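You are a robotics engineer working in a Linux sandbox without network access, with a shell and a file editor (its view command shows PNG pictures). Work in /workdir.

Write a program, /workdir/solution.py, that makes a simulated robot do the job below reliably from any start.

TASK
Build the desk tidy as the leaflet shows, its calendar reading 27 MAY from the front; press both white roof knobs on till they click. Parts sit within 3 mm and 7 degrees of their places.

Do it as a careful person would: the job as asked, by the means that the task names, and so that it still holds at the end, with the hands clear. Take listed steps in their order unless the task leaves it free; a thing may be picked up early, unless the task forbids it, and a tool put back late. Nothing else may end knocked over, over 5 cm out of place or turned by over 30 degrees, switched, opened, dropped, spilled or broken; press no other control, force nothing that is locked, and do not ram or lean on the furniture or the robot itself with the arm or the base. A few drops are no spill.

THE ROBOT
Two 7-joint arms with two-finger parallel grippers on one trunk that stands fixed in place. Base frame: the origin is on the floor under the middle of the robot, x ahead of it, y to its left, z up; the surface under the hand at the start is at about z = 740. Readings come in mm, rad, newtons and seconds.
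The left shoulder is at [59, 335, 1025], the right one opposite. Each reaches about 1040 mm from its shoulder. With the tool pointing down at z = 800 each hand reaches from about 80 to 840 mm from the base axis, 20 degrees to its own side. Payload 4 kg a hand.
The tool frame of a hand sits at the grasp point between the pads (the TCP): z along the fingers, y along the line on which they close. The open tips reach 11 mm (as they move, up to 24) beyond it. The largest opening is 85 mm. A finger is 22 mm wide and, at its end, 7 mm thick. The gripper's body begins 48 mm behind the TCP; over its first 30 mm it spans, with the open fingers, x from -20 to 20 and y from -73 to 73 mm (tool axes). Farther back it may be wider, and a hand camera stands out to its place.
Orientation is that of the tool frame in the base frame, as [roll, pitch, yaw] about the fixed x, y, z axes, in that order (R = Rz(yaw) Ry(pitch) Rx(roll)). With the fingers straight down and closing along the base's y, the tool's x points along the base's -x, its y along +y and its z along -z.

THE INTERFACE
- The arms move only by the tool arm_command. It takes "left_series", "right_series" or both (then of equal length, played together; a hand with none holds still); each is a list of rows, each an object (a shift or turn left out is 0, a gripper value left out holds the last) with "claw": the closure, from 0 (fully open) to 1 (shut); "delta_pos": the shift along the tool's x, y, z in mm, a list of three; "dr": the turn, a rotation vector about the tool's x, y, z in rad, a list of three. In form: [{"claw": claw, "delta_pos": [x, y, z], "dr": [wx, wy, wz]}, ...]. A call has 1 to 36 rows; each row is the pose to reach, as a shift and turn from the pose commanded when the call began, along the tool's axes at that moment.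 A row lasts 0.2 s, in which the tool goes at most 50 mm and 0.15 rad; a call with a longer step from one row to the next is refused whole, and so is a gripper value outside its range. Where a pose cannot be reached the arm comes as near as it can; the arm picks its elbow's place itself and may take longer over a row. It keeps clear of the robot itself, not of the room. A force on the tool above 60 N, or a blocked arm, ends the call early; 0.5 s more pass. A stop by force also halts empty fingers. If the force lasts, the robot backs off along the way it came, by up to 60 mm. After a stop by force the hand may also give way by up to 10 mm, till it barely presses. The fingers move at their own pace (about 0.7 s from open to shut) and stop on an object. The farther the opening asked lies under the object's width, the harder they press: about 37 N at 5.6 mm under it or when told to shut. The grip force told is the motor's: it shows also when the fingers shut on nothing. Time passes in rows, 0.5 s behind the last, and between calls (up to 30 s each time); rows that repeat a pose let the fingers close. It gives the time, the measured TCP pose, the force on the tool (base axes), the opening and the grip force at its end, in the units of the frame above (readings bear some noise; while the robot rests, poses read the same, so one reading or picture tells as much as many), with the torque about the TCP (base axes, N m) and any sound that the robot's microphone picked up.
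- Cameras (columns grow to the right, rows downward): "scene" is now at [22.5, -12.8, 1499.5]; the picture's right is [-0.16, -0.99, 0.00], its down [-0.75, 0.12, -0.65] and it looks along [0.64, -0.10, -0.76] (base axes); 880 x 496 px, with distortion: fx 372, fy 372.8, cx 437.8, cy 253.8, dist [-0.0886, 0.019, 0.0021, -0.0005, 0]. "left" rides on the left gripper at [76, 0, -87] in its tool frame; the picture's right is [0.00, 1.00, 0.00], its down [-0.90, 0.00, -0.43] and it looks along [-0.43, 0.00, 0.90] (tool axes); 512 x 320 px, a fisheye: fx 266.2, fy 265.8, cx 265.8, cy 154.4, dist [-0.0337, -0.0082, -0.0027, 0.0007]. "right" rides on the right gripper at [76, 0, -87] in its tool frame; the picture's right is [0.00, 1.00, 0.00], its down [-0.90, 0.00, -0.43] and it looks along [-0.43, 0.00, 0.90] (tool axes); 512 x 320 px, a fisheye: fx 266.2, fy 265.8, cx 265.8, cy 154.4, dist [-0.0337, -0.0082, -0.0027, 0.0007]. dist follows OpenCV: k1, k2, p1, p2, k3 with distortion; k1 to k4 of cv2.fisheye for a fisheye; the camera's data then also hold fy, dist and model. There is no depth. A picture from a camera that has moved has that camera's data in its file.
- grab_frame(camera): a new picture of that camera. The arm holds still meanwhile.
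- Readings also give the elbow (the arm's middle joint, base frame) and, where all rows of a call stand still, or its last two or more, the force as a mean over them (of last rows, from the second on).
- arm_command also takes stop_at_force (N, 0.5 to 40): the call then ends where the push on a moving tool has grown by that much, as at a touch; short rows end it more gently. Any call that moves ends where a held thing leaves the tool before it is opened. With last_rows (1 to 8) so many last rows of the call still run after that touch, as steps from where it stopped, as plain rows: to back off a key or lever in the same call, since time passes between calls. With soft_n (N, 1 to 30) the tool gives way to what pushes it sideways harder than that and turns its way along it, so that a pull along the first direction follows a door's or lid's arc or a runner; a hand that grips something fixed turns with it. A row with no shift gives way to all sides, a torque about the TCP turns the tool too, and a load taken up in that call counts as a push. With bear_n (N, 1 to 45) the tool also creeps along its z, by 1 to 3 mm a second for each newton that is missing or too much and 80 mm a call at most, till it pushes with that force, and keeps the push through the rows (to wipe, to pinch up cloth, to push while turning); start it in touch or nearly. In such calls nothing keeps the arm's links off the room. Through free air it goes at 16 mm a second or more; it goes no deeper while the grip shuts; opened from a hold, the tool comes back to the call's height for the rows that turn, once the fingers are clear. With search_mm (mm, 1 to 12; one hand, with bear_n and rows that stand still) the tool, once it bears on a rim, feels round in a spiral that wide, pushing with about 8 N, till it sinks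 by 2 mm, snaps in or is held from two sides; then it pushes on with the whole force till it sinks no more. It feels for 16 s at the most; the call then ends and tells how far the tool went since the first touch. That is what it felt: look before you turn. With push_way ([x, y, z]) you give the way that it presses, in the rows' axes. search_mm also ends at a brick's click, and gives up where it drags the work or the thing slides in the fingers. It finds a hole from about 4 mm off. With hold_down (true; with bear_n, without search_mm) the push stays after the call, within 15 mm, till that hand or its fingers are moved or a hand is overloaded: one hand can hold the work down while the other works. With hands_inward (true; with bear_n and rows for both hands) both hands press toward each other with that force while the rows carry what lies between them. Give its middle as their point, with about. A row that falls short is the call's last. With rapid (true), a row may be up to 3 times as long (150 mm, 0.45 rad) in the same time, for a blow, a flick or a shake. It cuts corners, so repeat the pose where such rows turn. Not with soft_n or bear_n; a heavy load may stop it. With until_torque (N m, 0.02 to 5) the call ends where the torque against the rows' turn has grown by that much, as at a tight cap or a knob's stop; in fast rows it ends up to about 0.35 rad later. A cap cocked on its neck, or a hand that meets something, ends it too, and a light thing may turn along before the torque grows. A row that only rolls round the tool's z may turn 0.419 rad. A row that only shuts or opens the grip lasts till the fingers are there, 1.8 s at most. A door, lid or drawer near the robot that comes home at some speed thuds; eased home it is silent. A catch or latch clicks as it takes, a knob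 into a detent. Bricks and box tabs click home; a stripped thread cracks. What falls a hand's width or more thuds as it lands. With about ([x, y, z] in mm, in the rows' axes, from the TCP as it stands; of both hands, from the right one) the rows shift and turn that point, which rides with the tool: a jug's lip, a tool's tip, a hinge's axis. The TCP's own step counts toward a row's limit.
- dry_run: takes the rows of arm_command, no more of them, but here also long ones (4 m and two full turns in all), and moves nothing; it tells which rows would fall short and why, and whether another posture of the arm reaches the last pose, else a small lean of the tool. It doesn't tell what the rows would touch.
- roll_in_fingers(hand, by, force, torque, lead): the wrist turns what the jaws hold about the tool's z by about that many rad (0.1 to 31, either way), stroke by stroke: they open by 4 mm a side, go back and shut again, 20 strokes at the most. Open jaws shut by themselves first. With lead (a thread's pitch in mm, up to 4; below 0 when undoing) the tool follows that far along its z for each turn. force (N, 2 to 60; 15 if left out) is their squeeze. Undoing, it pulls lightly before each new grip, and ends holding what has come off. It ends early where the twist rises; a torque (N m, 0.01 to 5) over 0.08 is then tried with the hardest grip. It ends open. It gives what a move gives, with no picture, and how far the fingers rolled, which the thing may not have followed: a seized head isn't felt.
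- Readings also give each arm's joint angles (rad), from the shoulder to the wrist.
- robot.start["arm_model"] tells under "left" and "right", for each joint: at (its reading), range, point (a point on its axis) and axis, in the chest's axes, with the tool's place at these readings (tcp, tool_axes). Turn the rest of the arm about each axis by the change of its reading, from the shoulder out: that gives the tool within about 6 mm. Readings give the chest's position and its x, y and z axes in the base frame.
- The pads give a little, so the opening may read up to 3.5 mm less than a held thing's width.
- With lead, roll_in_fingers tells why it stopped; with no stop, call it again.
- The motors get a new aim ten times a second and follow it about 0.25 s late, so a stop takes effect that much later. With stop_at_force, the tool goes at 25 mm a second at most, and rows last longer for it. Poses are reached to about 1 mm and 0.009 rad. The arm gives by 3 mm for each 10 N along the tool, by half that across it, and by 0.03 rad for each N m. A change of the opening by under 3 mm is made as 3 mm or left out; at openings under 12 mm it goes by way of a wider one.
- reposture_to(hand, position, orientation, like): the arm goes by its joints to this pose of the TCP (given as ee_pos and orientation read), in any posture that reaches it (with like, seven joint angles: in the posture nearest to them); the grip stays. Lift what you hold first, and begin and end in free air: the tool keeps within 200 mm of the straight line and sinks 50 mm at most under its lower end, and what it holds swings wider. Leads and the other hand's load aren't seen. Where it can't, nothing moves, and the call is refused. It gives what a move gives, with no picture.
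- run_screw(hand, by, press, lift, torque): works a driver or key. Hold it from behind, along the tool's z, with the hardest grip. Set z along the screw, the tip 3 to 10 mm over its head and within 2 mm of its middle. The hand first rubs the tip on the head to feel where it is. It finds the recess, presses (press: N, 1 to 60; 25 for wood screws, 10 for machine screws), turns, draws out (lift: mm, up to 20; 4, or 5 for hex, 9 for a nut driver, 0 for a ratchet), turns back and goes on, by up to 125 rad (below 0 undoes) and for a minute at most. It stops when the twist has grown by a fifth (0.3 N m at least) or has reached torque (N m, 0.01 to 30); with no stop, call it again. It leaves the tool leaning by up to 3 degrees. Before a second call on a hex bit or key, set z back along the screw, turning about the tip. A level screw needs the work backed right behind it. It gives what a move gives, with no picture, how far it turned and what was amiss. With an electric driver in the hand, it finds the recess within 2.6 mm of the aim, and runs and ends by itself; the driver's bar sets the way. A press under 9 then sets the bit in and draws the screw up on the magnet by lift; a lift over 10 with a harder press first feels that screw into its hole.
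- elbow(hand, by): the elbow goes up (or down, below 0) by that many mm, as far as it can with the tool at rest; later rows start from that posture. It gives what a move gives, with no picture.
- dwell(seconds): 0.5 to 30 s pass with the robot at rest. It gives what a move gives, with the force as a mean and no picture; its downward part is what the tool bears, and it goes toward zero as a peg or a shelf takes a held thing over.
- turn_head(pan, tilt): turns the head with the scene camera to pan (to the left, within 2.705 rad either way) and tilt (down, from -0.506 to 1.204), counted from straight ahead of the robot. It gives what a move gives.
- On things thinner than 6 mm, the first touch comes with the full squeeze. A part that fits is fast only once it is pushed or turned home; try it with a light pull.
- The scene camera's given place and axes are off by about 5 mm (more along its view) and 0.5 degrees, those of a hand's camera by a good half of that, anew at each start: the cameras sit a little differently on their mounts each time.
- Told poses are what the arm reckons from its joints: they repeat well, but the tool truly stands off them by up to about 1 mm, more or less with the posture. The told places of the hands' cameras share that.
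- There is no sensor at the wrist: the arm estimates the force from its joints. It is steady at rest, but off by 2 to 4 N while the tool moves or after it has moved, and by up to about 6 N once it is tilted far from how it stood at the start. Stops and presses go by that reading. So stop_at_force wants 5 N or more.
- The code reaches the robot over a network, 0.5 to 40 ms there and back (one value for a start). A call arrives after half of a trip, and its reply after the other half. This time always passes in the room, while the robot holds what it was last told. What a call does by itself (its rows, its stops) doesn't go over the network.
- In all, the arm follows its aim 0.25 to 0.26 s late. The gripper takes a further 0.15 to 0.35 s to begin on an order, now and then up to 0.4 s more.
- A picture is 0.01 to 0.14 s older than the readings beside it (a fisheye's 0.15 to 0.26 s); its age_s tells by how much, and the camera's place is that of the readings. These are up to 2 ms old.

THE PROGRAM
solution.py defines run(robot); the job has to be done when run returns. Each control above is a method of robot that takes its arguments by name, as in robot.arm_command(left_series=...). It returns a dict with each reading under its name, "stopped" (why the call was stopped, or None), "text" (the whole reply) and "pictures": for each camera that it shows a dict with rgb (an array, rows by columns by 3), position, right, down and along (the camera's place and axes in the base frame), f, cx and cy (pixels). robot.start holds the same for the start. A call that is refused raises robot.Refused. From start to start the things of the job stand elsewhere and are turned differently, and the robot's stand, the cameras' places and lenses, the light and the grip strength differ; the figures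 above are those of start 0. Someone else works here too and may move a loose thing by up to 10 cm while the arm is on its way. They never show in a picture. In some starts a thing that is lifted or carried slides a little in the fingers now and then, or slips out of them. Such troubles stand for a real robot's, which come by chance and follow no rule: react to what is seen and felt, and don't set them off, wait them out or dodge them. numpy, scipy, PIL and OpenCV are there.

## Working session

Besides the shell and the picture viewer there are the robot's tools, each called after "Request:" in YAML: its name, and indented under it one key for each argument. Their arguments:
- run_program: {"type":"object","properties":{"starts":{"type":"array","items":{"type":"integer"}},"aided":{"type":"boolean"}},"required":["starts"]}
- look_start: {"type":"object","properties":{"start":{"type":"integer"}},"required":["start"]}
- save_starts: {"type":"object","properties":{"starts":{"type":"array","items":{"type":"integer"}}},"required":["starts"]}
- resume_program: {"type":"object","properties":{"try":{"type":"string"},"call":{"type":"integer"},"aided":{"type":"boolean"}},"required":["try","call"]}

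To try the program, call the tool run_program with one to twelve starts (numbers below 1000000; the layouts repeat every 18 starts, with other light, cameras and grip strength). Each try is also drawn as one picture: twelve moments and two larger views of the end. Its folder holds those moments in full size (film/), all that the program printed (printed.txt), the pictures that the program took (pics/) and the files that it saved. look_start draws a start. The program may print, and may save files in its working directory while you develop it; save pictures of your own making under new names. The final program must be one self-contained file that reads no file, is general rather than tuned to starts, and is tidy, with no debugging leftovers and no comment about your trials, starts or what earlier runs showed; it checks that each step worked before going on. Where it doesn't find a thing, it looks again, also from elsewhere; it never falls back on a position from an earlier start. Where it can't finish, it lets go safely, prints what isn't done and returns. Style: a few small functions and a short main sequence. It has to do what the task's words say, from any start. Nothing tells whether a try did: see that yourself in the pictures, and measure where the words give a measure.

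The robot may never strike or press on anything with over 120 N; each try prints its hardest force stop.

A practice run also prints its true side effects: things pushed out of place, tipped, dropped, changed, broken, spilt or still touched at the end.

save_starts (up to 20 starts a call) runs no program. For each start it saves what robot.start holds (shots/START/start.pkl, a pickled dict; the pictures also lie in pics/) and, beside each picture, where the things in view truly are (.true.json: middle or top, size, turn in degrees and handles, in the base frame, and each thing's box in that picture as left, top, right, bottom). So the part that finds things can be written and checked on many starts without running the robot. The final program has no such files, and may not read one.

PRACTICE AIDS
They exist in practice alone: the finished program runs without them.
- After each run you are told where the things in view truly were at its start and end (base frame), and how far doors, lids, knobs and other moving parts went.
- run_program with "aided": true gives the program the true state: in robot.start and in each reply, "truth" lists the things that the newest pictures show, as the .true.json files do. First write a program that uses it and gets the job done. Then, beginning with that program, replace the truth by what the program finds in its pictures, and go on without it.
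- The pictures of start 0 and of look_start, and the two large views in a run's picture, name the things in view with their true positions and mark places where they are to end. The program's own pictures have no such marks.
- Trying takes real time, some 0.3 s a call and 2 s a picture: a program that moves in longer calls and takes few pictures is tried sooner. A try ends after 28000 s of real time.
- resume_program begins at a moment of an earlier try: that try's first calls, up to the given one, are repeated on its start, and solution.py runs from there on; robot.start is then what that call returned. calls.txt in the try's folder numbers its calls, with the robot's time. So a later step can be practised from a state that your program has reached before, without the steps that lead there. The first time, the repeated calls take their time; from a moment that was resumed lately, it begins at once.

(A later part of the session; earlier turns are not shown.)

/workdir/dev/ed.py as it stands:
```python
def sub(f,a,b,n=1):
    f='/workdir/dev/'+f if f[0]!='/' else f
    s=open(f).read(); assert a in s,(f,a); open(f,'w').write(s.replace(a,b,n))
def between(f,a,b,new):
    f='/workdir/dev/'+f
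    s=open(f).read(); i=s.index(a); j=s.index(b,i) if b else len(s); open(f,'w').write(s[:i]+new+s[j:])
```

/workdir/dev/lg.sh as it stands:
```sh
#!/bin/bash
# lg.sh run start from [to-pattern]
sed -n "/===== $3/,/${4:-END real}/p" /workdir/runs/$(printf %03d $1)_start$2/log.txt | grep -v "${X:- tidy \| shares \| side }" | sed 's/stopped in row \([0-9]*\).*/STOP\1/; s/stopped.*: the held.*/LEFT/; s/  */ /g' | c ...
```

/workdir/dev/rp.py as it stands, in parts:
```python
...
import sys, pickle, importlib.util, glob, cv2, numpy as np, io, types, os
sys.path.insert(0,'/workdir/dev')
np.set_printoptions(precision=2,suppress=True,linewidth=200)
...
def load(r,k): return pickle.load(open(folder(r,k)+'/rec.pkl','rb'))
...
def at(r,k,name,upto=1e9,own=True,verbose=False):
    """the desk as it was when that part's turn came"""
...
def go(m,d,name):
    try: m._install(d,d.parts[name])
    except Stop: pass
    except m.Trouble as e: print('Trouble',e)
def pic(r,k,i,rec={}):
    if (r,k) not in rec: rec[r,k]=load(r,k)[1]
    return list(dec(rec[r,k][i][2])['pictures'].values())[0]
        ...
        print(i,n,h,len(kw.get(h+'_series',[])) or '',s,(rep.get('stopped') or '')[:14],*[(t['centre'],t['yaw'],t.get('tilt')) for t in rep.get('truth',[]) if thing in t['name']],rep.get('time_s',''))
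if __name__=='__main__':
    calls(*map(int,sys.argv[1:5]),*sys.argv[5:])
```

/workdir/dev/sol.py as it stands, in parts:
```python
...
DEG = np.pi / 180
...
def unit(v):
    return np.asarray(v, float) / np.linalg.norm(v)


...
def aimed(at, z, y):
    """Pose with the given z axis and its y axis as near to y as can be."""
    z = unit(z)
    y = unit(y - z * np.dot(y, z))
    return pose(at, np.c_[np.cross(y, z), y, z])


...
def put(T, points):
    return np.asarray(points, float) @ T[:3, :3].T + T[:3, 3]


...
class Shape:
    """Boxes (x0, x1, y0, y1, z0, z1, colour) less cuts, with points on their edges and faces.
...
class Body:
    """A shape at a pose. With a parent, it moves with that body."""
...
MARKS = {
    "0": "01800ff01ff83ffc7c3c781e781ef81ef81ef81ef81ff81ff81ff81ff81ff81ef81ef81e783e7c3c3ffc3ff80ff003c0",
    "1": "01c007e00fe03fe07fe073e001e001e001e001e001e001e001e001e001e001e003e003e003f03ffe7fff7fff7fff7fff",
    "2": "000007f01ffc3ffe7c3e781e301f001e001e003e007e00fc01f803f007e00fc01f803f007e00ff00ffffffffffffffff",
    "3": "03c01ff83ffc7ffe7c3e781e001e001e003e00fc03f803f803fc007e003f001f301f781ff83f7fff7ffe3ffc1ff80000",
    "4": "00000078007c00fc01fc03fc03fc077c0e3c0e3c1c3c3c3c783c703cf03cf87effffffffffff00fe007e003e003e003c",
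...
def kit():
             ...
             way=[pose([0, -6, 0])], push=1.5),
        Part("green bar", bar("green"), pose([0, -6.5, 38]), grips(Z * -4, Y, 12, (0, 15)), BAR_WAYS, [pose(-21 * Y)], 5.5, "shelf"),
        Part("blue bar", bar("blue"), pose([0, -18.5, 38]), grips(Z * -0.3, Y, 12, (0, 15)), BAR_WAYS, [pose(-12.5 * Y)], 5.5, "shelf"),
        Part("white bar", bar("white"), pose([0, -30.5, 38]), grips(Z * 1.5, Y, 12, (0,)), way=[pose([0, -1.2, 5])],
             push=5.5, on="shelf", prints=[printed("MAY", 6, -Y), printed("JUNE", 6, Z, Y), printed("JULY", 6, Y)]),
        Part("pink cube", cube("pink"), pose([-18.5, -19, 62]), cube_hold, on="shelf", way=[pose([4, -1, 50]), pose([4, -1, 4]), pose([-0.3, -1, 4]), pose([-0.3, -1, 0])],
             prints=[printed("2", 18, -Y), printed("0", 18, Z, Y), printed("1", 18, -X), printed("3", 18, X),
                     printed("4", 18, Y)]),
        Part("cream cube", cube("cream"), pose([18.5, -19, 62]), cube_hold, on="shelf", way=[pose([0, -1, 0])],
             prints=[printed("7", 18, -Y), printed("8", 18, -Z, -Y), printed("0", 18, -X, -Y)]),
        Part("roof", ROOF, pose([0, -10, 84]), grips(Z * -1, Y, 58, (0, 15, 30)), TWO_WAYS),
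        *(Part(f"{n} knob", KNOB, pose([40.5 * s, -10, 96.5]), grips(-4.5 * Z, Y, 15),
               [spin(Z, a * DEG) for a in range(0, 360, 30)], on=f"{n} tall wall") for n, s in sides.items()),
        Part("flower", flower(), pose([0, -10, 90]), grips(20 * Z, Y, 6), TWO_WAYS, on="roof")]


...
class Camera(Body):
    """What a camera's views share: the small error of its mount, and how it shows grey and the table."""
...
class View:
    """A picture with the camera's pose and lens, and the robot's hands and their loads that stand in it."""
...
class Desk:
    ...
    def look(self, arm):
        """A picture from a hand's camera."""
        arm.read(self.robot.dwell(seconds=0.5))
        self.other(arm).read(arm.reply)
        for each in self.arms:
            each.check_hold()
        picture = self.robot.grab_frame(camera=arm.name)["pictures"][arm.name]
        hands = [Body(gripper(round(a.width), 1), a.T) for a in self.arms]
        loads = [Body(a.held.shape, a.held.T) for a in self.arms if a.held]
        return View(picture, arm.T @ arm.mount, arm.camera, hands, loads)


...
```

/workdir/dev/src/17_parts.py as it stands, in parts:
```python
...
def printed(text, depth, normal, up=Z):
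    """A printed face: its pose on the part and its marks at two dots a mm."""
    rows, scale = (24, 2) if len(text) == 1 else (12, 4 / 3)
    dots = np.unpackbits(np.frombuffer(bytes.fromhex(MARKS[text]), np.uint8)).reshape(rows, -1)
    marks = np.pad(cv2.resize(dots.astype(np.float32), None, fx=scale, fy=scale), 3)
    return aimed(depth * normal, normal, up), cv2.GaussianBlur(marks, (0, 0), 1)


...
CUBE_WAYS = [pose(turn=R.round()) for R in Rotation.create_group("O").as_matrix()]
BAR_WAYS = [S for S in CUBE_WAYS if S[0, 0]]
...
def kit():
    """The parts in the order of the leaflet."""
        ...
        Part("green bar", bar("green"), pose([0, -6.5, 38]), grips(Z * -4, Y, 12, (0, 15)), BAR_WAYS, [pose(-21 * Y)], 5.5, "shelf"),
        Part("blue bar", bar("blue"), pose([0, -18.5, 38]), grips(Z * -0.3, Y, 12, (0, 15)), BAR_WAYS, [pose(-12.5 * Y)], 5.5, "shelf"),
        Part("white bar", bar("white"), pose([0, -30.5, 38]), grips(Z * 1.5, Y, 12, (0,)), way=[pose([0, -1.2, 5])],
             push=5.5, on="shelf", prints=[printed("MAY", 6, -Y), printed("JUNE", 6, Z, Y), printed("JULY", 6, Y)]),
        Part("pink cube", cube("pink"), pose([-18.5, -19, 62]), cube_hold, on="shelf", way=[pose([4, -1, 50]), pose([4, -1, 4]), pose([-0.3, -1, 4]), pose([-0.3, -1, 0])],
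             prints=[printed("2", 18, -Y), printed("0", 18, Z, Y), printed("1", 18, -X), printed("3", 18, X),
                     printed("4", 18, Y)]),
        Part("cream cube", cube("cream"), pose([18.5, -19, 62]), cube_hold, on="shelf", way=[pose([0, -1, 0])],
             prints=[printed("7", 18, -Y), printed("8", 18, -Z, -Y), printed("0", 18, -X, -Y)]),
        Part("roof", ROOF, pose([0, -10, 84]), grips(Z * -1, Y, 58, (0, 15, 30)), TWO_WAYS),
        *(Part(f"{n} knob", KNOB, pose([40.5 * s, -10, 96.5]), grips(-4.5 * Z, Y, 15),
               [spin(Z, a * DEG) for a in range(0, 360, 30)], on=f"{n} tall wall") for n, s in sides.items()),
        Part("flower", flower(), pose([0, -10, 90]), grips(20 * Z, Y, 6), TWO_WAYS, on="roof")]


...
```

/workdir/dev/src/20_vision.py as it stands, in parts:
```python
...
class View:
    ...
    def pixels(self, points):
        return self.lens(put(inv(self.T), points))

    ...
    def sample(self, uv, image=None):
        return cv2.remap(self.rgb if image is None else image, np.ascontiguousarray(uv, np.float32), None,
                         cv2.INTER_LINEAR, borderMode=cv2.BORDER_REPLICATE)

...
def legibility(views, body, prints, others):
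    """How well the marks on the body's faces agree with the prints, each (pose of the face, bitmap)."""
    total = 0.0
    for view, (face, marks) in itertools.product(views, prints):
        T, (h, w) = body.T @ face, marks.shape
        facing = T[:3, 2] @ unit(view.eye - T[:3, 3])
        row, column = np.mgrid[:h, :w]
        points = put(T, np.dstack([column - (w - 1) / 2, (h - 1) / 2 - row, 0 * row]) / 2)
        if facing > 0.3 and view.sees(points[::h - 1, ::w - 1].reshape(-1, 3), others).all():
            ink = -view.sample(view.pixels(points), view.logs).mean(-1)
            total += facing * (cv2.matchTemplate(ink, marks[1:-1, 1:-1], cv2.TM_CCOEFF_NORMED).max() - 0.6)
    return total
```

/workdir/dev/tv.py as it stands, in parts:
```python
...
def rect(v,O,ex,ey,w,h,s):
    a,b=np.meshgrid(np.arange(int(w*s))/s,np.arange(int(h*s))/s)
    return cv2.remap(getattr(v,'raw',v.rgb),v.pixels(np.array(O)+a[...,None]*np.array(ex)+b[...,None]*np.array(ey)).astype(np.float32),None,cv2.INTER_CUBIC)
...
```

View /tmp/a.png

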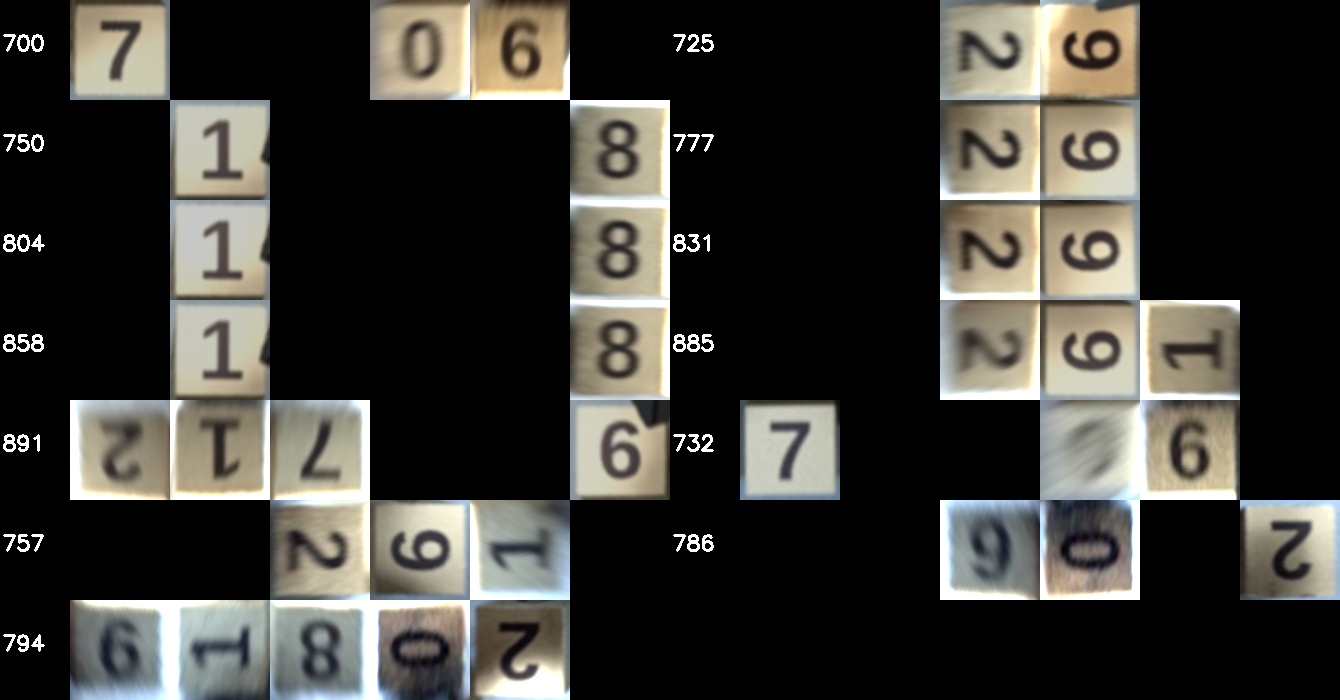

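```bash
cd /workdir/dev; cat > /tmp/c2.py <<'E'
import sys; sys.path.insert(0,'/workdir/dev')
from rp import *
import copy
from tv import rect,grid,save,put,unit,aimed,X,Y,Z,DEG
out=[]
for k,names in ((3,('white bar','pink cube','cream cube')),(9,('white bar','pink cube','cream cube')),(1,('white bar',))):
  for name in names:
    m,R,d=at(14,k,name); rp0=m.read_prints
    def hook(desk,views,part):
        r=rp0(desk,views,part)
        out.append((k,R.i,name,part.T.copy(),[dict(T=v.T,rgb=v.rgb,focal=v.focal,centre=v.centre,dist=v.dist,hands=[(h.shape.boxes,h.T) for h in v.hands],grey=v.camera.grey,bright=v.camera.bright) for v in views])); return r
    m.read_prints=hook; go(m,d,name)
pickle.dump(out,open('/tmp/prints.pkl','wb'))
E
python3 /tmp/c2.py > /dev/null; cat > /tmp/c3.py <<'E'
import sys; sys.path.insert(0,'/workdir/dev')
from tv import *
def view(d):
    c=Camera(); c.grey,c.bright=d['grey'],d['bright']
    v=View(dict(f=d['focal'][0],fy=d['focal'][1],cx=d['centre'][0],cy=d['centre'][1],dist=d['dist'],model='fisheye',rgb=d['rgb']),d['T'],c,[Body(Shape([],blunt=[(*b,None) for b in bx]),T) for bx,T in d['hands']]); v.rgb=d['rgb']; v.logs=np.log(v.rgb+4); return v
P=[(k,i,n,T,[view(d) for d in vs]) for k,i,n,T,vs in pickle.load(open('/tmp/prints.pkl','rb'))]
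if __name__=='__main__':
  S={'7':[(700,-Y,Z),(732,-Y,Z),(891,Y,-Z)],'6':[(700,Z,Y),(891,-Z,-Y),(777,-X,-Y),(831,-X,-Y),(885,-X,-Y),(757,-X,-Y)],'8':[(750,-Z,-Y),(804,-Z,-Y),(858,-Z,-Y)],'1':[(750,X,Z),(804,X,Z),(858,X,Z)],'2':[(794,Z,-Y),(786,-Z,Y)]}
  ims=[]
  for t,L in S.items():
    acc=[]
    for i,n,up in L:
        k,_,_,T,vs=[p for p in P if p[1]==i and p[2]=='cream cube'][0]; F=T@aimed(18*n,n,up)
        for v in sorted(vs,key=lambda v:-F[:3,2]@unit(v.eye-F[:3,3]))[:2]:
            if F[:3,2]@unit(v.eye-F[:3,3])<.5: continue
            g=rect(v,put(F,[-13.875,15.875,0]),F[:3,0],-F[:3,1],28,32,4).mean(-1); hi,lo=np.percentile(g,75),np.percentile(g,4); acc.append(np.clip((hi-g)/(hi-lo),0,1).astype(np.float32))
    sh=[np.array(cv2.phaseCorrelate(acc[0],a)[0]) for a in acc]; sh=np.array(sh); sh-=sh.mean(0)
    A=np.mean([cv2.warpAffine(a,np.float32([[1,0,-s[0]],[0,1,-s[1]]]),a.shape[::-1]) for a,s in zip(acc,sh)],0)
    ys,xs=np.nonzero(A[8:-8,16:-16]>.55); print(t,len(acc),'x',(xs.min()+16)/4-14,(xs.max()+17)/4-14,'y',(ys.min()+8)/4-16,(ys.max()+9)/4-16,sh.std(0)/4)
    b=cv2.resize(A[16:112,24:88],(16,24),interpolation=cv2.INTER_AREA)>.5
    print(repr(t),':',repr(np.packbits(b).tobytes().hex()))
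    old=np.unpackbits(np.frombuffer(bytes.fromhex(MARKS.get(t,MARKS['0'])),np.uint8)).reshape(24,16)
    ims.append(np.vstack([A*255,*[np.pad(cv2.resize(x.astype(np.float32)*255,None,fx=4,fy=4,interpolation=0),((16,16),(24,24))) for x in (b,old)]]))
  cv2.imwrite('/tmp/a.png',np.hstack(ims))
E
python3 /tmp/c3.py
```

```text
7 4 x -7.75 8.5 y -11.75 11.5 [0.07 0.02]
'7' : '7fffffffffffffff003f001f003e003c007c00f800f001f001e003e003c007c007c0078007800f800f800f800f000700'
6 10 x -7.0 8.25 y -10.5 12.25 [2.6  2.59]
'6' : '000003c00ff81ffc3f3e7c1e7c0e780e780f780f7c0f7c1f7f3f3fff3fcf0f0f000f000f000f3c1f3f3e3ffe1ffc07f0'/tmp/c3.py:17: RuntimeWarning: Mean of empty slice.
  sh=[np.array(cv2.phaseCorrelate(acc[0],a)[0]) for a in acc]; sh=np.array(sh); sh-=sh.mean(0)
numpy/_core/_methods.py:144: RuntimeWarning: invalid value encountered in scalar divide
  ret = ret.dtype.type(ret / rcount)
numpy/_core/fromnumeric.py:3860: RuntimeWarning: Mean of empty slice.
  return _methods._mean(a, axis=axis, dtype=dtype,
Traceback (most recent call last):
  File "/tmp/c3.py", line 19, in <module>
    ys,xs=np.nonzero(A[8:-8,16:-16]>.55); print(t,len(acc),'x',(xs.min()+16)/4-14,(xs.max()+17)/4-14,'y',(ys.min()+8)/4-16,(ys.max()+9)/4-16,sh.std(0)/4)
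                     ~^^^^^^^^^^^^^
IndexError: invalid index to scalar variable.
```

View /tmp/a.png

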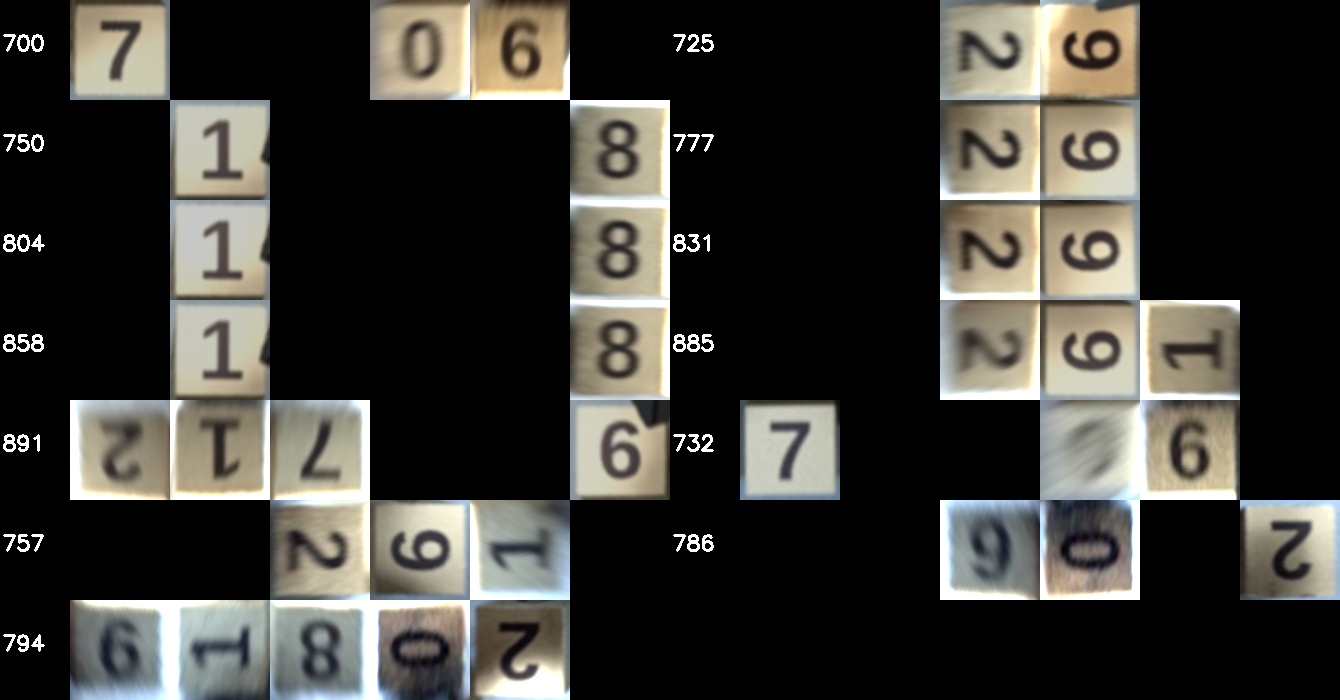

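```bash
cd /workdir/dev; sed -i 's/,-X,-Y)/,-X,Y)/g; s/<.5: continue/<.4: continue/; s/(858,-Z,-Y)\]/(858,-Z,-Y),(794,Y,Z)]/' /tmp/c3.py; python3 /tmp/c3.py
```

```text
7 4 x -7.75 8.5 y -11.75 11.5 [0.07 0.02]
'7' : '7fffffffffffffff003f001f003e003c007c00f800f001f001e003e003c007c007c0078007800f800f800f800f000700'
6 11 x -8.75 6.75 y -11.0 12.0 [3.65 1.77]
'6' : '00000fe01ff83ff87ffcf87cf018f000e000e000e7f0fff8fffcf07cf03ee03ee03ee03ef03cf03c787c7ff83ff00fc0'
8 7 x -8.5 6.75 y -14.0 8.0 [0.23 4.81]
'8' : '7018e008f018f03cf83cfc7c7ff87ff07ff8f87cf03cf03cf83cf83ef83ef83ef83efffefffc7c000000000000000000'
1 6 x -7.25 8.75 y -11.5 11.75 [0.08 0.03]
'1' : '01c007e00fe03fe07fe071e001e001e001e001e001e001e001e001e001e001e001e001e001e003e07fff7fff7fff7fff'
2 4 x -7.75 8.75 y -11.5 11.75 [0.75 0.26]
'2' : '01c00ff83ffe3ffe7e7f783f703f003f003f007f00ff01fe03fc07f80ff01fe01f803f007e007e00ffffffffffff1ffe'[ WARN:0@0.498] global loadsave.cpp:1063 imwrite_ Unsupported depth image for selected encoder is fallbacked to CV_8U.
```

View /tmp/a.png

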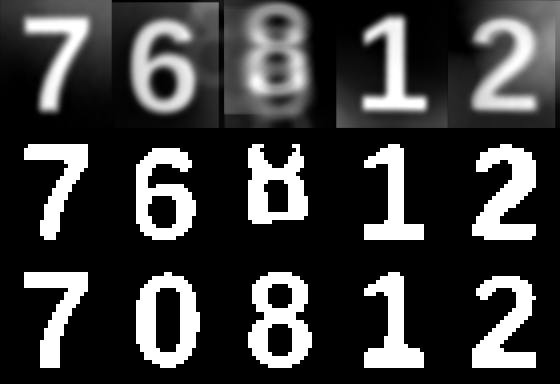

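```bash
cd /workdir/dev; python3 - <<'E'
from ed import *
sub('/tmp/c3.py',"hi,lo=np.percentile(g,75)","g=g/cv2.GaussianBlur(cv2.morphologyEx(g,cv2.MORPH_CLOSE,np.ones((33,33))),(0,0),6); hi,lo=np.percentile(g,75)")
sub('/tmp/c3.py',"sh-=sh.mean(0)","sh*=0")
sub('/tmp/c3.py',"-13.875,15.875","-13.6,15.875")
sub('/tmp/c3.py',",(794,Y,Z)]","]")
E
python3 /tmp/c3.py 2>&1 | grep -v WARN
```

```text
7 4 x -7.75 7.75 y -11.5 11.75 [0. 0.]
'7' : '0000ffffffffffff001e001e003c003c007800f800f001e001e003c003c007c0078007800f800f800f000f000f000f00'
6 11 x -8.0 7.5 y -11.5 11.5 [0. 0.]
'6' : '00000ff01ff83ffc7c3c781c7800f000f000f3f0fff8fffcfc3ef81ef81ef01ff01ff81e781e7c3e3ffc1ffc0ff00180'
8 6 x -9.0 7.0 y -11.75 11.5 [0. 0.]
'8' : '07c03ff07ff8fffcf03cf03ef03ef03cf03c7cf83ff03ff07ff8f87cf03ee03ee01ee03ee03ef03efffc7ff83ff00780'
1 6 x -7.5 8.25 y -11.75 11.5 [0. 0.]
'1' : '01c007e01fe03fe07fe073e043e003e003e003e003e003e003e003e003e003e003e003e003e003e07fff7fff7fff007e'
2 4 x -8.0 7.5 y -11.5 11.5 [0. 0.]
'2' : '01801ff03ff87ffc7c3ef81e701e001e003e003e007c00f801f803f007c01f801f003e007c00f800fffefffefffe007c'
```

View /tmp/a.png

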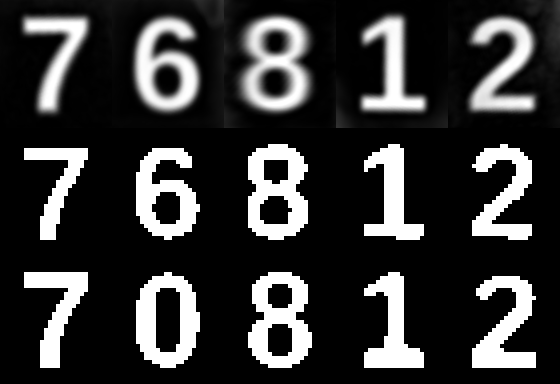

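```bash
cd /workdir/dev; python3 - <<'E'
from ed import *
sub('src/15_kit.py','''    "7": ''','''    "6": "00000ff01ff83ffc7c3c781c7800f000f000f3f0fff8fffcfc3ef81ef81ef01ff01ff81e781e7c3e3ffc1ffc0ff00180",
    "7": ''')
sub('src/17_parts.py','''printed("7", 18, -Y), printed("8", 18, -Z, -Y), printed("0", 18, -X, -Y)]''','''printed("7", 18, -Y), printed("6", 18, Z, Y), printed("0", 18, -X), printed("1", 18, X),
                     printed("2", 18, Y), printed("8", 18, -Z, -Y)]''')
sub('src/20_vision.py','''            ink = -view.sample(view.pixels(points), view.logs).mean(-1)
            total += facing * (cv2.matchTemplate(ink, marks[1:-1, 1:-1], cv2.TM_CCOEFF_NORMED).max() - 0.6)''','''            ink = cv2.morphologyEx(view.sample(view.pixels(points), view.logs).mean(-1), cv2.MORPH_BLACKHAT, np.ones((15, 15)))
            total += facing * (cv2.matchTemplate(ink, marks[2:-2, 2:-2], cv2.TM_CCOEFF_NORMED).max() ** 3 - 0.3)''')
E
./build.sh tail.py; cat > /tmp/c4.py <<'E'
import sys; sys.path.insert(0,'/tmp')
from c3 import *
K={p.name:p for p in kit()}; ims=[]
for k,i,n,T,vs in P:
    p=K[n]; ways=CUBE_WAYS if 'cube' in n else BAR_WAYS
    sc=np.array([legibility(vs,Body(p.shape,T@S),p.prints,[]) for S in ways]); U=T@ways[sc.argmax()]
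    print(k,i,n,len(vs),np.sort(sc)[::-1][:3],U[2,:3].round(),'same' if sc.argmax()==np.argmax([np.trace(S) for S in ways]) else 'DIFF')
E
python3 /tmp/c4.py
```

```text
3 621 white bar 2 [0.74 0.14 0.05] [0. 0. 1.] same
3 661 pink cube 2 [ 0.81  0.23 -0.02] [-0. -0.  1.] same
3 700 cream cube 2 [0.39 0.14 0.1 ] [-0. -1.  0.] same
3 725 cream cube 2 [0.26 0.13 0.  ] [-1. -0.  0.] same
3 750 cream cube 2 [0.26 0.05 0.01] [1. 0. 0.] same
3 777 cream cube 2 [0.31 0.19 0.05] [-1. -0.  0.] same
3 804 cream cube 2 [0.24 0.04 0.02] [1. 0. 0.] same
3 831 cream cube 2 [0.3  0.13 0.03] [-1. -0.  0.] same
3 858 cream cube 2 [0.26 0.05 0.02] [1. 0. 0.] same
3 885 cream cube 2 [0.31 0.27 0.08] [-1. -0.  0.] same
3 891 cream cube 4 [0.39 0.13 0.12] [ 0. -0. -1.] same
9 649 white bar 2 [0.59 0.21 0.07] [0. 0. 1.] same
9 694 pink cube 2 [ 0.82  0.24 -0.06] [ 0. -0.  1.] same
9 732 cream cube 2 [0.53 0.16 0.1 ] [ 0. -1.  0.] same
9 757 cream cube 2 [0.25 0.16 0.  ] [-1.  0.  0.] same
9 786 cream cube 2 [0.18 0.15 0.01] [-0. -0. -1.] same
9 794 cream cube 4 [ 0.16 -0.09 -0.12] [-0. -0.  1.] same
1 681 white bar 2 [0.47 0.   0.  ] [ 0. -0.  1.] same
1 724 white bar 2 [ 0.72  0.05 -0.07] [-0.  0.  1.] same
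1 749 white bar 2 [ 0.48 -0.03 -0.08] [0. 0. 1.] same
1 793 white bar 2 [ 0.18 -0.   -0.02] [ 0. -0.  1.] same
1 828 white bar 2 [ 0.49  0.04 -0.07] [ 0. -0.  1.] same
1 865 white bar 2 [ 0.32  0.   -0.09] [ 0. -0.  1.] same
1 902 white bar 2 [ 0.54  0.05 -0.05] [ 0. -0.  1.] same
1 913 white bar 2 [ 0.    0.   -0.33] [-0. -0. -1.] DIFF
1 945 white bar 2 [ 0.67  0.06 -0.02] [ 0. -0.  1.] same
1 982 white bar 2 [0.64 0.1  0.02] [ 0. -0.  1.] same
1 1169 white bar 2 [-0.39 -0.43 -0.71] [ 0. -0. -1.] same
1 1183 white bar 2 [ 0.    0.   -1.33] [ 0. -0. -1.] DIFFTraceback (most recent call last):
  File "<stdin>", line 2, in <module>
  File "/workdir/dev/ed.py", line 3, in sub
    s=open(f).read(); assert a in s,(f,a); open(f,'w').write(s.replace(a,b,n))
                             ^^^^^^
AssertionError: ('/workdir/dev/src/15_kit.py', '    "7": ')
```

```bash
cd /workdir/dev; echo "--- 1"; ./lg.sh 14 1 "white bar" | head -50; echo "--- 2";  X=xx ./lg.sh 14 2 "right front" | head -14; echo "--- 0"; ./lg.sh 14 0 "left end" | head -16;  echo "--- 12"; ./lg.sh 14 12 "left tall" | head -12
```

```text
--- 1
673@1020 ===== white bar
681@1031 settle white bar 0.70 0.73 1
681@1031 prints white bar [0.47 0. 0. ] [ 0. -0.08 1. ]
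681@1031 plan white bar right slack 0.00 w 72.00 final False tilts [25. 20.]
684@1034 settle white bar 0.64 0.76 1
687@1044 grip 72.00 71.90
694@1057 held [0.92 0.77] 0.26 [ 0.39 0.41 -0.06 0.02 0.03 -2.09]
707@1077 settle white bar 0.92 0.24 1
714@1088 settle white bar 0.03 0.00 1
718@1096 guess white bar 0.23 [382.98 244.76 746. ]
724@1103 settle white bar 0.83 0.28 1
724@1103 prints white bar [ 0.72 0.05 -0.07] [-0. 0.02 1. ]
724@1103 plan white bar left slack 0.00 w 12 final False tilts [1. 0.]
727@1108 settle white bar 0.83 0.27 1
730@1112 grip 12 12.10
737@1124 held [0.8 0.4] 0.44 [ 0.46 0.31 0.44 0.01 0.08 -0.1 ]
749@1141 settle white bar 0.93 0.40 1
749@1141 prints white bar [ 0.48 -0.03 -0.08] [0. 0.04 1. ]
749@1141 plan white bar right slack 0.00 w 12 final False tilts [2. 0.]
752@1147 settle white bar 0.93 0.38 1
755@1152 grip 12 12.10
762@1162 held [0.73 0.38] 0.17 [ 0.01 0.25 -0.32 -0.03 0.01 0.42]
775@1181 settle white bar 0.84 0.22 1
783@1191 settle white bar 0.00 0.00 1
787@1199 guess white bar 0.18 [382.29 244.05 746. ]
793@1205 settle white bar 0.86 0.25 1
793@1205 prints white bar [ 0.18 -0. -0.02] [ 0. -0.02 1. ]
793@1205 plan white bar left slack 0.00 w 12 final False tilts [1. 0.]
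796@1210 settle white bar 0.86 0.20 1
796@1210 MISHAP it is no longer where it was
802@1216 settle white bar 0.62 0.25 1
809@1225 settle white bar 0.00 0.00 1
813@1232 guess white bar 0.19 [382.98 247.05 746. ]
819@1238 settle white bar 0.92 0.23 1
819@1238 guess white bar 0.05 [198.89 59.15 746. ]
822@1243 guess white bar 0.16 [382.98 244.05 746. ]
828@1250 settle white bar 0.88 0.27 1
828@1250 prints white bar [ 0.49 0.04 -0.07] [ 0.02 -0.02 1. ]
828@1250 plan white bar left slack 0.00 w 12 final False tilts [2. 0.]
833@1260 settle white bar 0.84 0.22 1
833@1260 MISHAP it is no longer where it was
839@1266 settle white bar 0.45 0.32 1
846@1276 settle white bar 0.00 0.00 1
850@1282 guess white bar 0.19 [382.98 244.76 746. ]
856@1288 settle white bar 0.87 0.18 1
856@1288 guess white bar 0.02 [204.43 8.6 746. ]
859@1294 guess white bar 0.17 [385.27 244.05 746. ]
865@1300 settle white bar 0.71 0.29 1
865@1300 prints white bar [ 0.32 0. -0.09] [ 0.02 -0.03 1. ]
865@1300 plan white bar left slack 0.00 w 12 final False tilts [2. 0.]
--- 2
289@476 ===== right front panel
296@487 shares [array([0.9 , 0.34])]
296@487 settle right front panel 0.34 0.32 1
299@490 guess right front panel 0.07 [589.31 255.35 743. ]
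305@498 shares [array([0.23, 0.22])]
305@498 settle right front panel 0.22 0.03 1
305@498 guess right front panel 0.06 [544.45 266.06 743. ]
311@503 shares [array([0.33, 0.35])]
311@503 settle right front panel 0.33 0.00 1
364@582 END real 968.89
--- 0
169@310 ===== left end wall
176@320 settle left end wall 0.86 0.80 1
176@320 plan left end wall left slack 0.00 w 6 final True tilts [0. 0.]
179@325 settle left end wall 0.82 0.80 1
182@330 grip 6 6.00
184@332 STOPPED arm_command STOP4
184@332 MISHAP it slipped out of the fingers
191@339 settle left end wall 0.09 0.10 1
194@342 guess left end wall 0.32 [722.38 405.71 743. ]
200@347 settle left end wall 0.82 0.96 1
200@347 handover -0.31 [501.92 256. 888.08] [-0.23 -0.66 -0.71] [ 0.55 0.18 -0.81]
200@347 plan left end wall right slack 0.00 w 6 final True tilts [15. 15.]
200@347 plan left end wall left slack 0.00 w 76.00 final False tilts [29. 29.]
203@358 settle left end wall 0.77 0.96 1
206@362 grip 76.00 76.00
215@380 held [0.83 0.81 0.83 0.81] 0.64 [ 0.36 -0.36 0.19 0.18 -0.02 0.18]
--- 12
86@188 ===== left tall wall
92@194 settle left tall wall 0.71 0.83 1
92@194 plan left tall wall left slack 0.00 w 6 final True tilts [0. 0.]
95@198 settle left tall wall 0.71 0.84 1
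98@203 grip 6 5.90
100@205 STOPPED arm_command STOP5
100@205 MISHAP it slipped out of the fingers
107@212 settle left tall wall 0.20 0.71 1
110@217 guess left tall wall 0.16 [790.94 417.67 750.64]
116@228 settle left tall wall 0.02 0.00 1
116@228 guess left tall wall 0.03 [323.6 64.87 743. ]
120@236 guess left tall wall 0.00 [ 431.66 -318.67 743. ]
```

```bash
cd /workdir/dev; python3 - <<'E'
from ed import *
sub('src/17_parts.py','''    "7": ''','''    "6": "00000ff01ff83ffc7c3c781c7800f000f000f3f0fff8fffcfc3ef81ef81ef01ff01ff81e781e7c3e3ffc1ffc0ff00180",
    "7": ''')
sub('src/17_parts.py','''printed("7", 18, -Y), printed("8", 18, -Z, -Y), printed("0", 18, -X, -Y)]''','''printed("7", 18, -Y), printed("6", 18, Z, Y), printed("0", 18, -X), printed("1", 18, X),
                     printed("2", 18, Y), printed("8", 18, -Z, -Y)]''')
sub('src/20_vision.py','''            ink = -view.sample(view.pixels(points), view.logs).mean(-1)
            total += facing * (cv2.matchTemplate(ink, marks[1:-1, 1:-1], cv2.TM_CCOEFF_NORMED).max() - 0.6)''','''            ink = cv2.morphologyEx(view.sample(view.pixels(points), view.logs).mean(-1), cv2.MORPH_BLACKHAT, np.ones((15, 15)))
            total += facing * (cv2.matchTemplate(ink, marks[2:-2, 2:-2], cv2.TM_CCOEFF_NORMED).max() ** 3 - 0.3)''')
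E
./build.sh tail.py; python3 /tmp/c4.py; echo "--- 7"; X=xx ./lg.sh 14 7 "drawer" | cut -c1-170| head -44; echo "--- 9"; ./lg.sh 14 9 "drawer" "= green"
```

```text
3 621 white bar 2 [ 0.92  0.02 -0.14] [0. 0. 1.] same
3 661 pink cube 2 [ 1.3   0.73 -0.23] [-0. -0.  1.] same
3 700 cream cube 2 [ 1.28 -0.14 -0.36] [-0. -1.  0.] same
3 725 cream cube 2 [ 1.26  0.04 -0.01] [ 0. -0.  1.] DIFF
3 750 cream cube 2 [ 1.12  0.04 -0.37] [1. 0. 0.] same
3 777 cream cube 2 [ 1.22  0.01 -0.06] [ 0. -0.  1.] DIFF
3 804 cream cube 2 [ 1.09  0.02 -0.4 ] [1. 0. 0.] same
3 831 cream cube 2 [ 1.22  0.   -0.06] [ 0. -0.  1.] DIFF
3 858 cream cube 2 [ 1.12  0.03 -0.37] [1. 0. 0.] same
3 885 cream cube 2 [1.09 0.18 0.1 ] [ 0. -0.  1.] DIFF
3 891 cream cube 4 [1.87 0.21 0.01] [0. 0. 1.] DIFF
9 649 white bar 2 [0.56 0.03 0.01] [0. 0. 1.] same
9 694 pink cube 2 [ 1.27  0.65 -0.25] [ 0. -0.  1.] same
9 732 cream cube 2 [ 1.19 -0.24 -0.29] [ 0. -1.  0.] same
9 757 cream cube 2 [ 1.19 -0.02 -0.11] [0. 0. 1.] DIFF
9 786 cream cube 2 [ 0.97 -0.12 -0.35] [-0.  1. -0.] DIFF
9 794 cream cube 4 [ 2.11 -0.34 -0.73] [-0.  1.  0.] DIFF
1 681 white bar 2 [0.46 0.   0.  ] [ 0. -0.  1.] same
1 724 white bar 2 [ 0.97 -0.06 -0.22] [-0.  0.  1.] same
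1 749 white bar 2 [ 0.47 -0.04 -0.11] [0. 0. 1.] same
1 793 white bar 2 [ 0.44 -0.03 -0.04] [ 0. -0.  1.] same
1 828 white bar 2 [ 0.87 -0.14 -0.18] [ 0. -0.  1.] same
1 865 white bar 2 [ 0.68 -0.15 -0.16] [ 0. -0.  1.] same
1 902 white bar 2 [ 0.94 -0.16 -0.17] [ 0. -0.  1.] same
1 913 white bar 2 [ 0.    0.   -0.35] [-0. -0. -1.] DIFF
1 945 white bar 2 [ 0.91 -0.15 -0.16] [ 0. -0.  1.] same
1 982 white bar 2 [ 0.94 -0.16 -0.17] [ 0. -0.  1.] same
1 1169 white bar 2 [-0.26 -0.26 -0.45] [-0.  0. -1.] DIFF
1 1183 white bar 2 [ 0.   0.  -0.5] [ 0. -0. -1.] DIFF
--- 7
413@640 ===== drawer
420@650 shares [array([0.55, 0.58]), array([0.36, 0.45]), array([0.46, 0.35])]
420@650 settle drawer 0.55 0.56 3
420@650 plan drawer right slack 0.00 w 63 final True tilts [18. 15.]
423@655 shares [array([0.32, 0.53, 0.59])]
423@655 settle drawer 0.32 0.53 1
423@655 MISHAP it is no longer where it was
429@660 shares [array([0.69, 0.78]), array([0.95, 0.95]), array([0.49, 0.5 ])]
429@660 settle drawer 0.95 0.64 3
429@660 plan drawer right slack 0.00 w 63 final True tilts [15. 15.]
432@664 shares [array([0.87, 0.95, 0.9 ])]
432@664 settle drawer 0.87 0.57 1
435@670 grip 63 63.30
445@684 tidy [0.86 1. 0.71 0.64 0.92 0.77 0.91 0.95 0.9 0.82] [394.26 68.13 753.44] -96.45
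449@690 tidy [0.81 1. 0.71 0.62 0.91 0.8 0.93 0.95 0.87 0.77] [394.19 68.06 753.45] -96.60
451@691 side [0.99 0.9 0.81 0.83 0.85 0.69 0.89 0.82 0.71 0.82] [ 0.03 -0.04 -0.86]
451@691 held [0.68 0.93 0.5 0.26] 0.39 [-0.59 0.17 -0.21 -0.08 -0.02 -0.61]
453@699 lower (0,0) 0.68 [-0.9 -1.2 6.7] None
460@715 push [0.25 0.06 0.03] None
467@720 tidy [0.91 0.92 0.71 0.84 0.75 0.53 0.85 0.82 0.8 0.88 0.4 ] [394.22 68.78 753.52] -96.81
467@720 SITS drawer 0.41 [-0.93 -0.08 1.42 -2.56 -1.21 -0.27]
467@720 ===== shelf
475@728 shares [array([0.93, 0.99]), array([0.57, 0.56]), array([0.44, 0.44])]
475@728 settle shelf 0.93 0.94 3
475@728 plan shelf right slack 0.00 w 5.90 final True tilts [0. 0.]
478@734 shares [array([0.91, 0.93, 0.99])]
478@734 settle shelf 0.91 0.94 1
481@739 grip 5.90 5.90
490@748 tidy [0.88 0.91 0.79 0.86 0.87 0.88 0.74 0.08 0.96 0.91 0.29] [393.88 68.28 753.13] -96.83
496@762 tidy [0.91 0.91 0.79 0.85 0.91 0.81 0.79 0.08 0.95 0.91 0.26] [393.77 68.18 753.03] -96.85
498@763 side [0.93 0.73 0.68 0.84 0.76 0.56 0.89 0.79 0.73 0.74 0.35] [ 0.13 -0.3 -0.6 ]
498@763 held [0.86 0.88 0.86 0.88] 0.90 [ 0.24 -0.15 -0.12 0. -0.32 0.26]
500@768 lower (0,0) 58.60 [ 0. -0.3 1.1] STOP18
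502@769 tidy [0.89 0.93 0.79 0.85 0.83 0.94 0.88 0. 0.91 0.92 0.33] [393.59 68.21 753.3 ] -96.89
504@771 side [0.94 0.71 0.74 0.79 0.71 0.56 0.88 0.82 0.86 0.77 0.38] [ 0.33 -0.31 -1.06]
504@771 held [0.84 0.87 0.84 0.87] 0.94 [ 0.02 0.1 -0.07 -0.04 -0.16 -0.1 ]
506@778 lower (0,0) 0.65 [-0.3 -1.9 5.1] None
515@794 push [0.32 0.18 0.01] None
522@800 tidy [0.69 0.93 0.65 0.64 0.8 0.87 0.86 0.84 0.8 0.83 0.2 0.8 ] [394. 68.76 753.37] -96.77
522@800 SITS shelf 0.76 [-0.78 0.16 0.4 0.04 0.1 0.08]
522@800 ===== green bar
530@809 shares [array([0.81, 0.85])]
530@809 settle green bar 0.81 0.59 1
531@813 END real 1454.66
--- 9
410@643 ===== drawer
417@654 settle drawer 0.80 0.77 3
417@654 plan drawer right slack 0.00 w 63 final True tilts [16. 15.]
420@658 settle drawer 0.76 0.76 1
423@664 grip 63 62.90
439@690 held [0.85 0.87 0.57 0.28] 0.59 [0.85 0.06 0.11 0.04 0.12 0.39]
441@697 lower (0,0) 0.58 [-0.3 -0.2 4.3] None
448@712 push [ 1.8 31.49 0.15] None
455@718 SITS drawer 0.30 [-0.59 1.75 -0.25 0.78 0.26 0.82]
455@718 BAD drawer
455@718 ===== shelf
463@753 settle shelf 0.84 0.97 3
463@753 plan shelf right slack 0.00 w 50.00 final False tilts [35. 35.]
466@761 settle shelf 0.79 0.96 1
468@767 missed STOP17
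470@769 MISHAP the fingers missed it
477@775 settle shelf 0.86 0.97 3
477@775 plan shelf right slack 0.00 w 50.00 final False tilts [35. 35.]
480@780 settle shelf 0.87 0.96 1
483@787 grip 50.00 50.00
490@799 held [0.58 0.58] 0.80 [-0.29 -0.8 0.06 0.01 -0.02 -0.29]
502@820 settle shelf 0.84 0.95 3
502@820 plan shelf left slack 0.00 w 5.90 final True tilts [0. 0.]
505@826 settle shelf 0.83 0.96 1
508@831 grip 5.90 5.90
526@856 held [0.83 0.82 0.83 0.82] 0.95 [-0.07 -0.03 0.04 -0. -0.09 -0.2 ]
529@866 lower (0,0) -0.41 [-1.4 -0.6 3.7] None
538@882 push [-0.24 -0.29 0.14] None
545@888 SITS shelf 0.81 [ 0.34 0.39 -0.01 0.27 -0.15 -0.15]
545@888 ===== green bar
```

```bash
cd /workdir/dev; python3 rp.py 14 9 440 450 drawer; python3 - <<'E'
from rp import *
rec=load(14,9)[1]
for i in (445,446,447): print(i,len(rec[i][1]['right_series']),rec[i][1]['right_series'][-1],{k:v for k,v in rec[i][1].items() if 'series' not in k},rec[i][2]['text'][:300].replace('\n',' | '))
rec=load(14,7)[1]
ids=[i for i in range(413,453) if rec[i][0]=='grab_frame']
ims=[pic(14,7,i)['rgb'].copy() for i in ids]
for i,im in zip(ids,ims): cv2.putText(im,str(i),(5,20),0,.6,(255,0,0),2)
while len(ims)%3: ims.append(ims[0]*0)
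cv2.imwrite('/tmp/a.png',np.vstack([np.hstack(ims[i:i+3]) for i in range(0,len(ims),3)])[...,::-1])
E
```

```text
440 arm_command right 27 [492.7  13.2 777.3] [ 179.8   16.2 -179.9] w62.9 F[-0.3 -0.2  4.3]  ([510.0, 13.0, 765.0], -90.0, 1) 697.3
441 arm_command right 1 [492.5  13.  777.4] [ 179.7   16.2 -179.9] w62.9 F[-1.   0.3  1.3]  ([510.0, 13.0, 765.0], -90.0, 1) 698.0
442 arm_command right 1 [492.5  13.  777.3] [ 179.7   16.1 -179.9] w69.9 F[-1.   0.2  0.8]  ([510.0, 13.0, 765.0], -90.0, 0) 699.1
443 arm_command right 7 [493.   13.3 870.1] [ 179.7   16.1 -180. ] w69.9 F[-2.   1.3  0.2]  ([510.0, 13.0, 765.0], -90.0, 0) 701.1
444 reposture_to left  [ 210.1  409.6 1049.9] [179.9  -0.2  -0.1] w85.3 F[ 0.1 -0.1  0. ]  ([510.0, 13.0, 765.0], -90.0, 0) 704.7
445 arm_command right 17 [455.5  12.6 810.8] [-179.8    0.4  -90.2] w0.0 F[-1.1  0.3 -0.8]  ([510.0, 13.0, 765.0], -90.0, 0) 709.2
446 arm_command right 7 [455.8  12.7 777.8] [-179.7    0.2  -90.2] w0.0 F[-0.7 -0.1  0.1]  ([510.0, 13.0, 765.0], -90.0, 0) 711.2
447 arm_command right 14 [458.2  11.4 778.1] [-179.8    0.3  -90.7] w0.0 F[-1.  -0.8 -0.5]  ([510.0, 13.0, 765.0], -90.0, 0) 712.3
448 arm_command right 4 [423.1  12.3 811. ] [-179.6    0.4  -90.7] w0.0 F[-0.5 -1.9  0.4]  ([510.0, 13.0, 765.0], -90.0, 0) 713.7
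449 arm_command right 3 [423.5  12.5 850.4] [-179.8    0.   -90.6] w84.8 F[-0.8 -1.6 -0.3]  ([510.0, 13.0, 765.0], -90.0, 0) 714.9
445 17 {'delta_pos': [52.59738817474067, -0.10367765541024276, 46.1965954602332], 'dr': [-0.21977642975801895, 0.22073784385891432, -1.5552114178152017], 'claw': 1.0} {} time_s: 709.2 | left_ee_pos: [210.4, 409.7, 1050.0] | left_orientation: [3.14, -0.002, -0.002] | left_contact_force: [-0.6, 0.4, 0.1] | left_wrist_torque: [-0.2, -0.14, -0.2] | left_grip_width: 85.3 | left_grasp_force: 0.0 | left_joint angles: [-0.48, -0.335, 0.012, 2.107, 0.002, 1.368, 0.494] | left_elbow: [-65.1,
446 7 {'delta_pos': [0.11415138769631028, 0.07303927839842572, 32.99972173707681], 'dr': [0.0, 0.0, 0.0]} {'stop_at_force': 10} time_s: 711.2 | left_ee_pos: [210.4, 409.7, 1050.0] | left_orientation: [3.14, -0.002, -0.002] | left_contact_force: [-0.6, 0.5, 0.1] | left_wrist_torque: [-0.2, -0.15, -0.2] | left_grip_width: 85.3 | left_grasp_force: 0.1 | left_joint angles: [-0.48, -0.335, 0.012, 2.107, 0.002, 1.368, 0.494] | left_elbow: [-65.1,
447 14 {'delta_pos': [-1.4210854715202004e-14, -34.600000000000136, 2.2737367544323206e-13], 'dr': [0.0, 0.0, 0.0]} {'stop_at_force': 8} time_s: 712.3 | left_ee_pos: [210.5, 409.7, 1050.0] | left_orientation: [3.14, -0.002, -0.002] | left_contact_force: [-0.5, 0.5, 0.1] | left_wrist_torque: [-0.2, -0.14, -0.2] | left_grip_width: 85.3 | left_grasp_force: 0.0 | left_joint angles: [-0.48, -0.335, 0.012, 2.107, 0.002, 1.368, 0.494] | left_elbow: [-65.1,
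```

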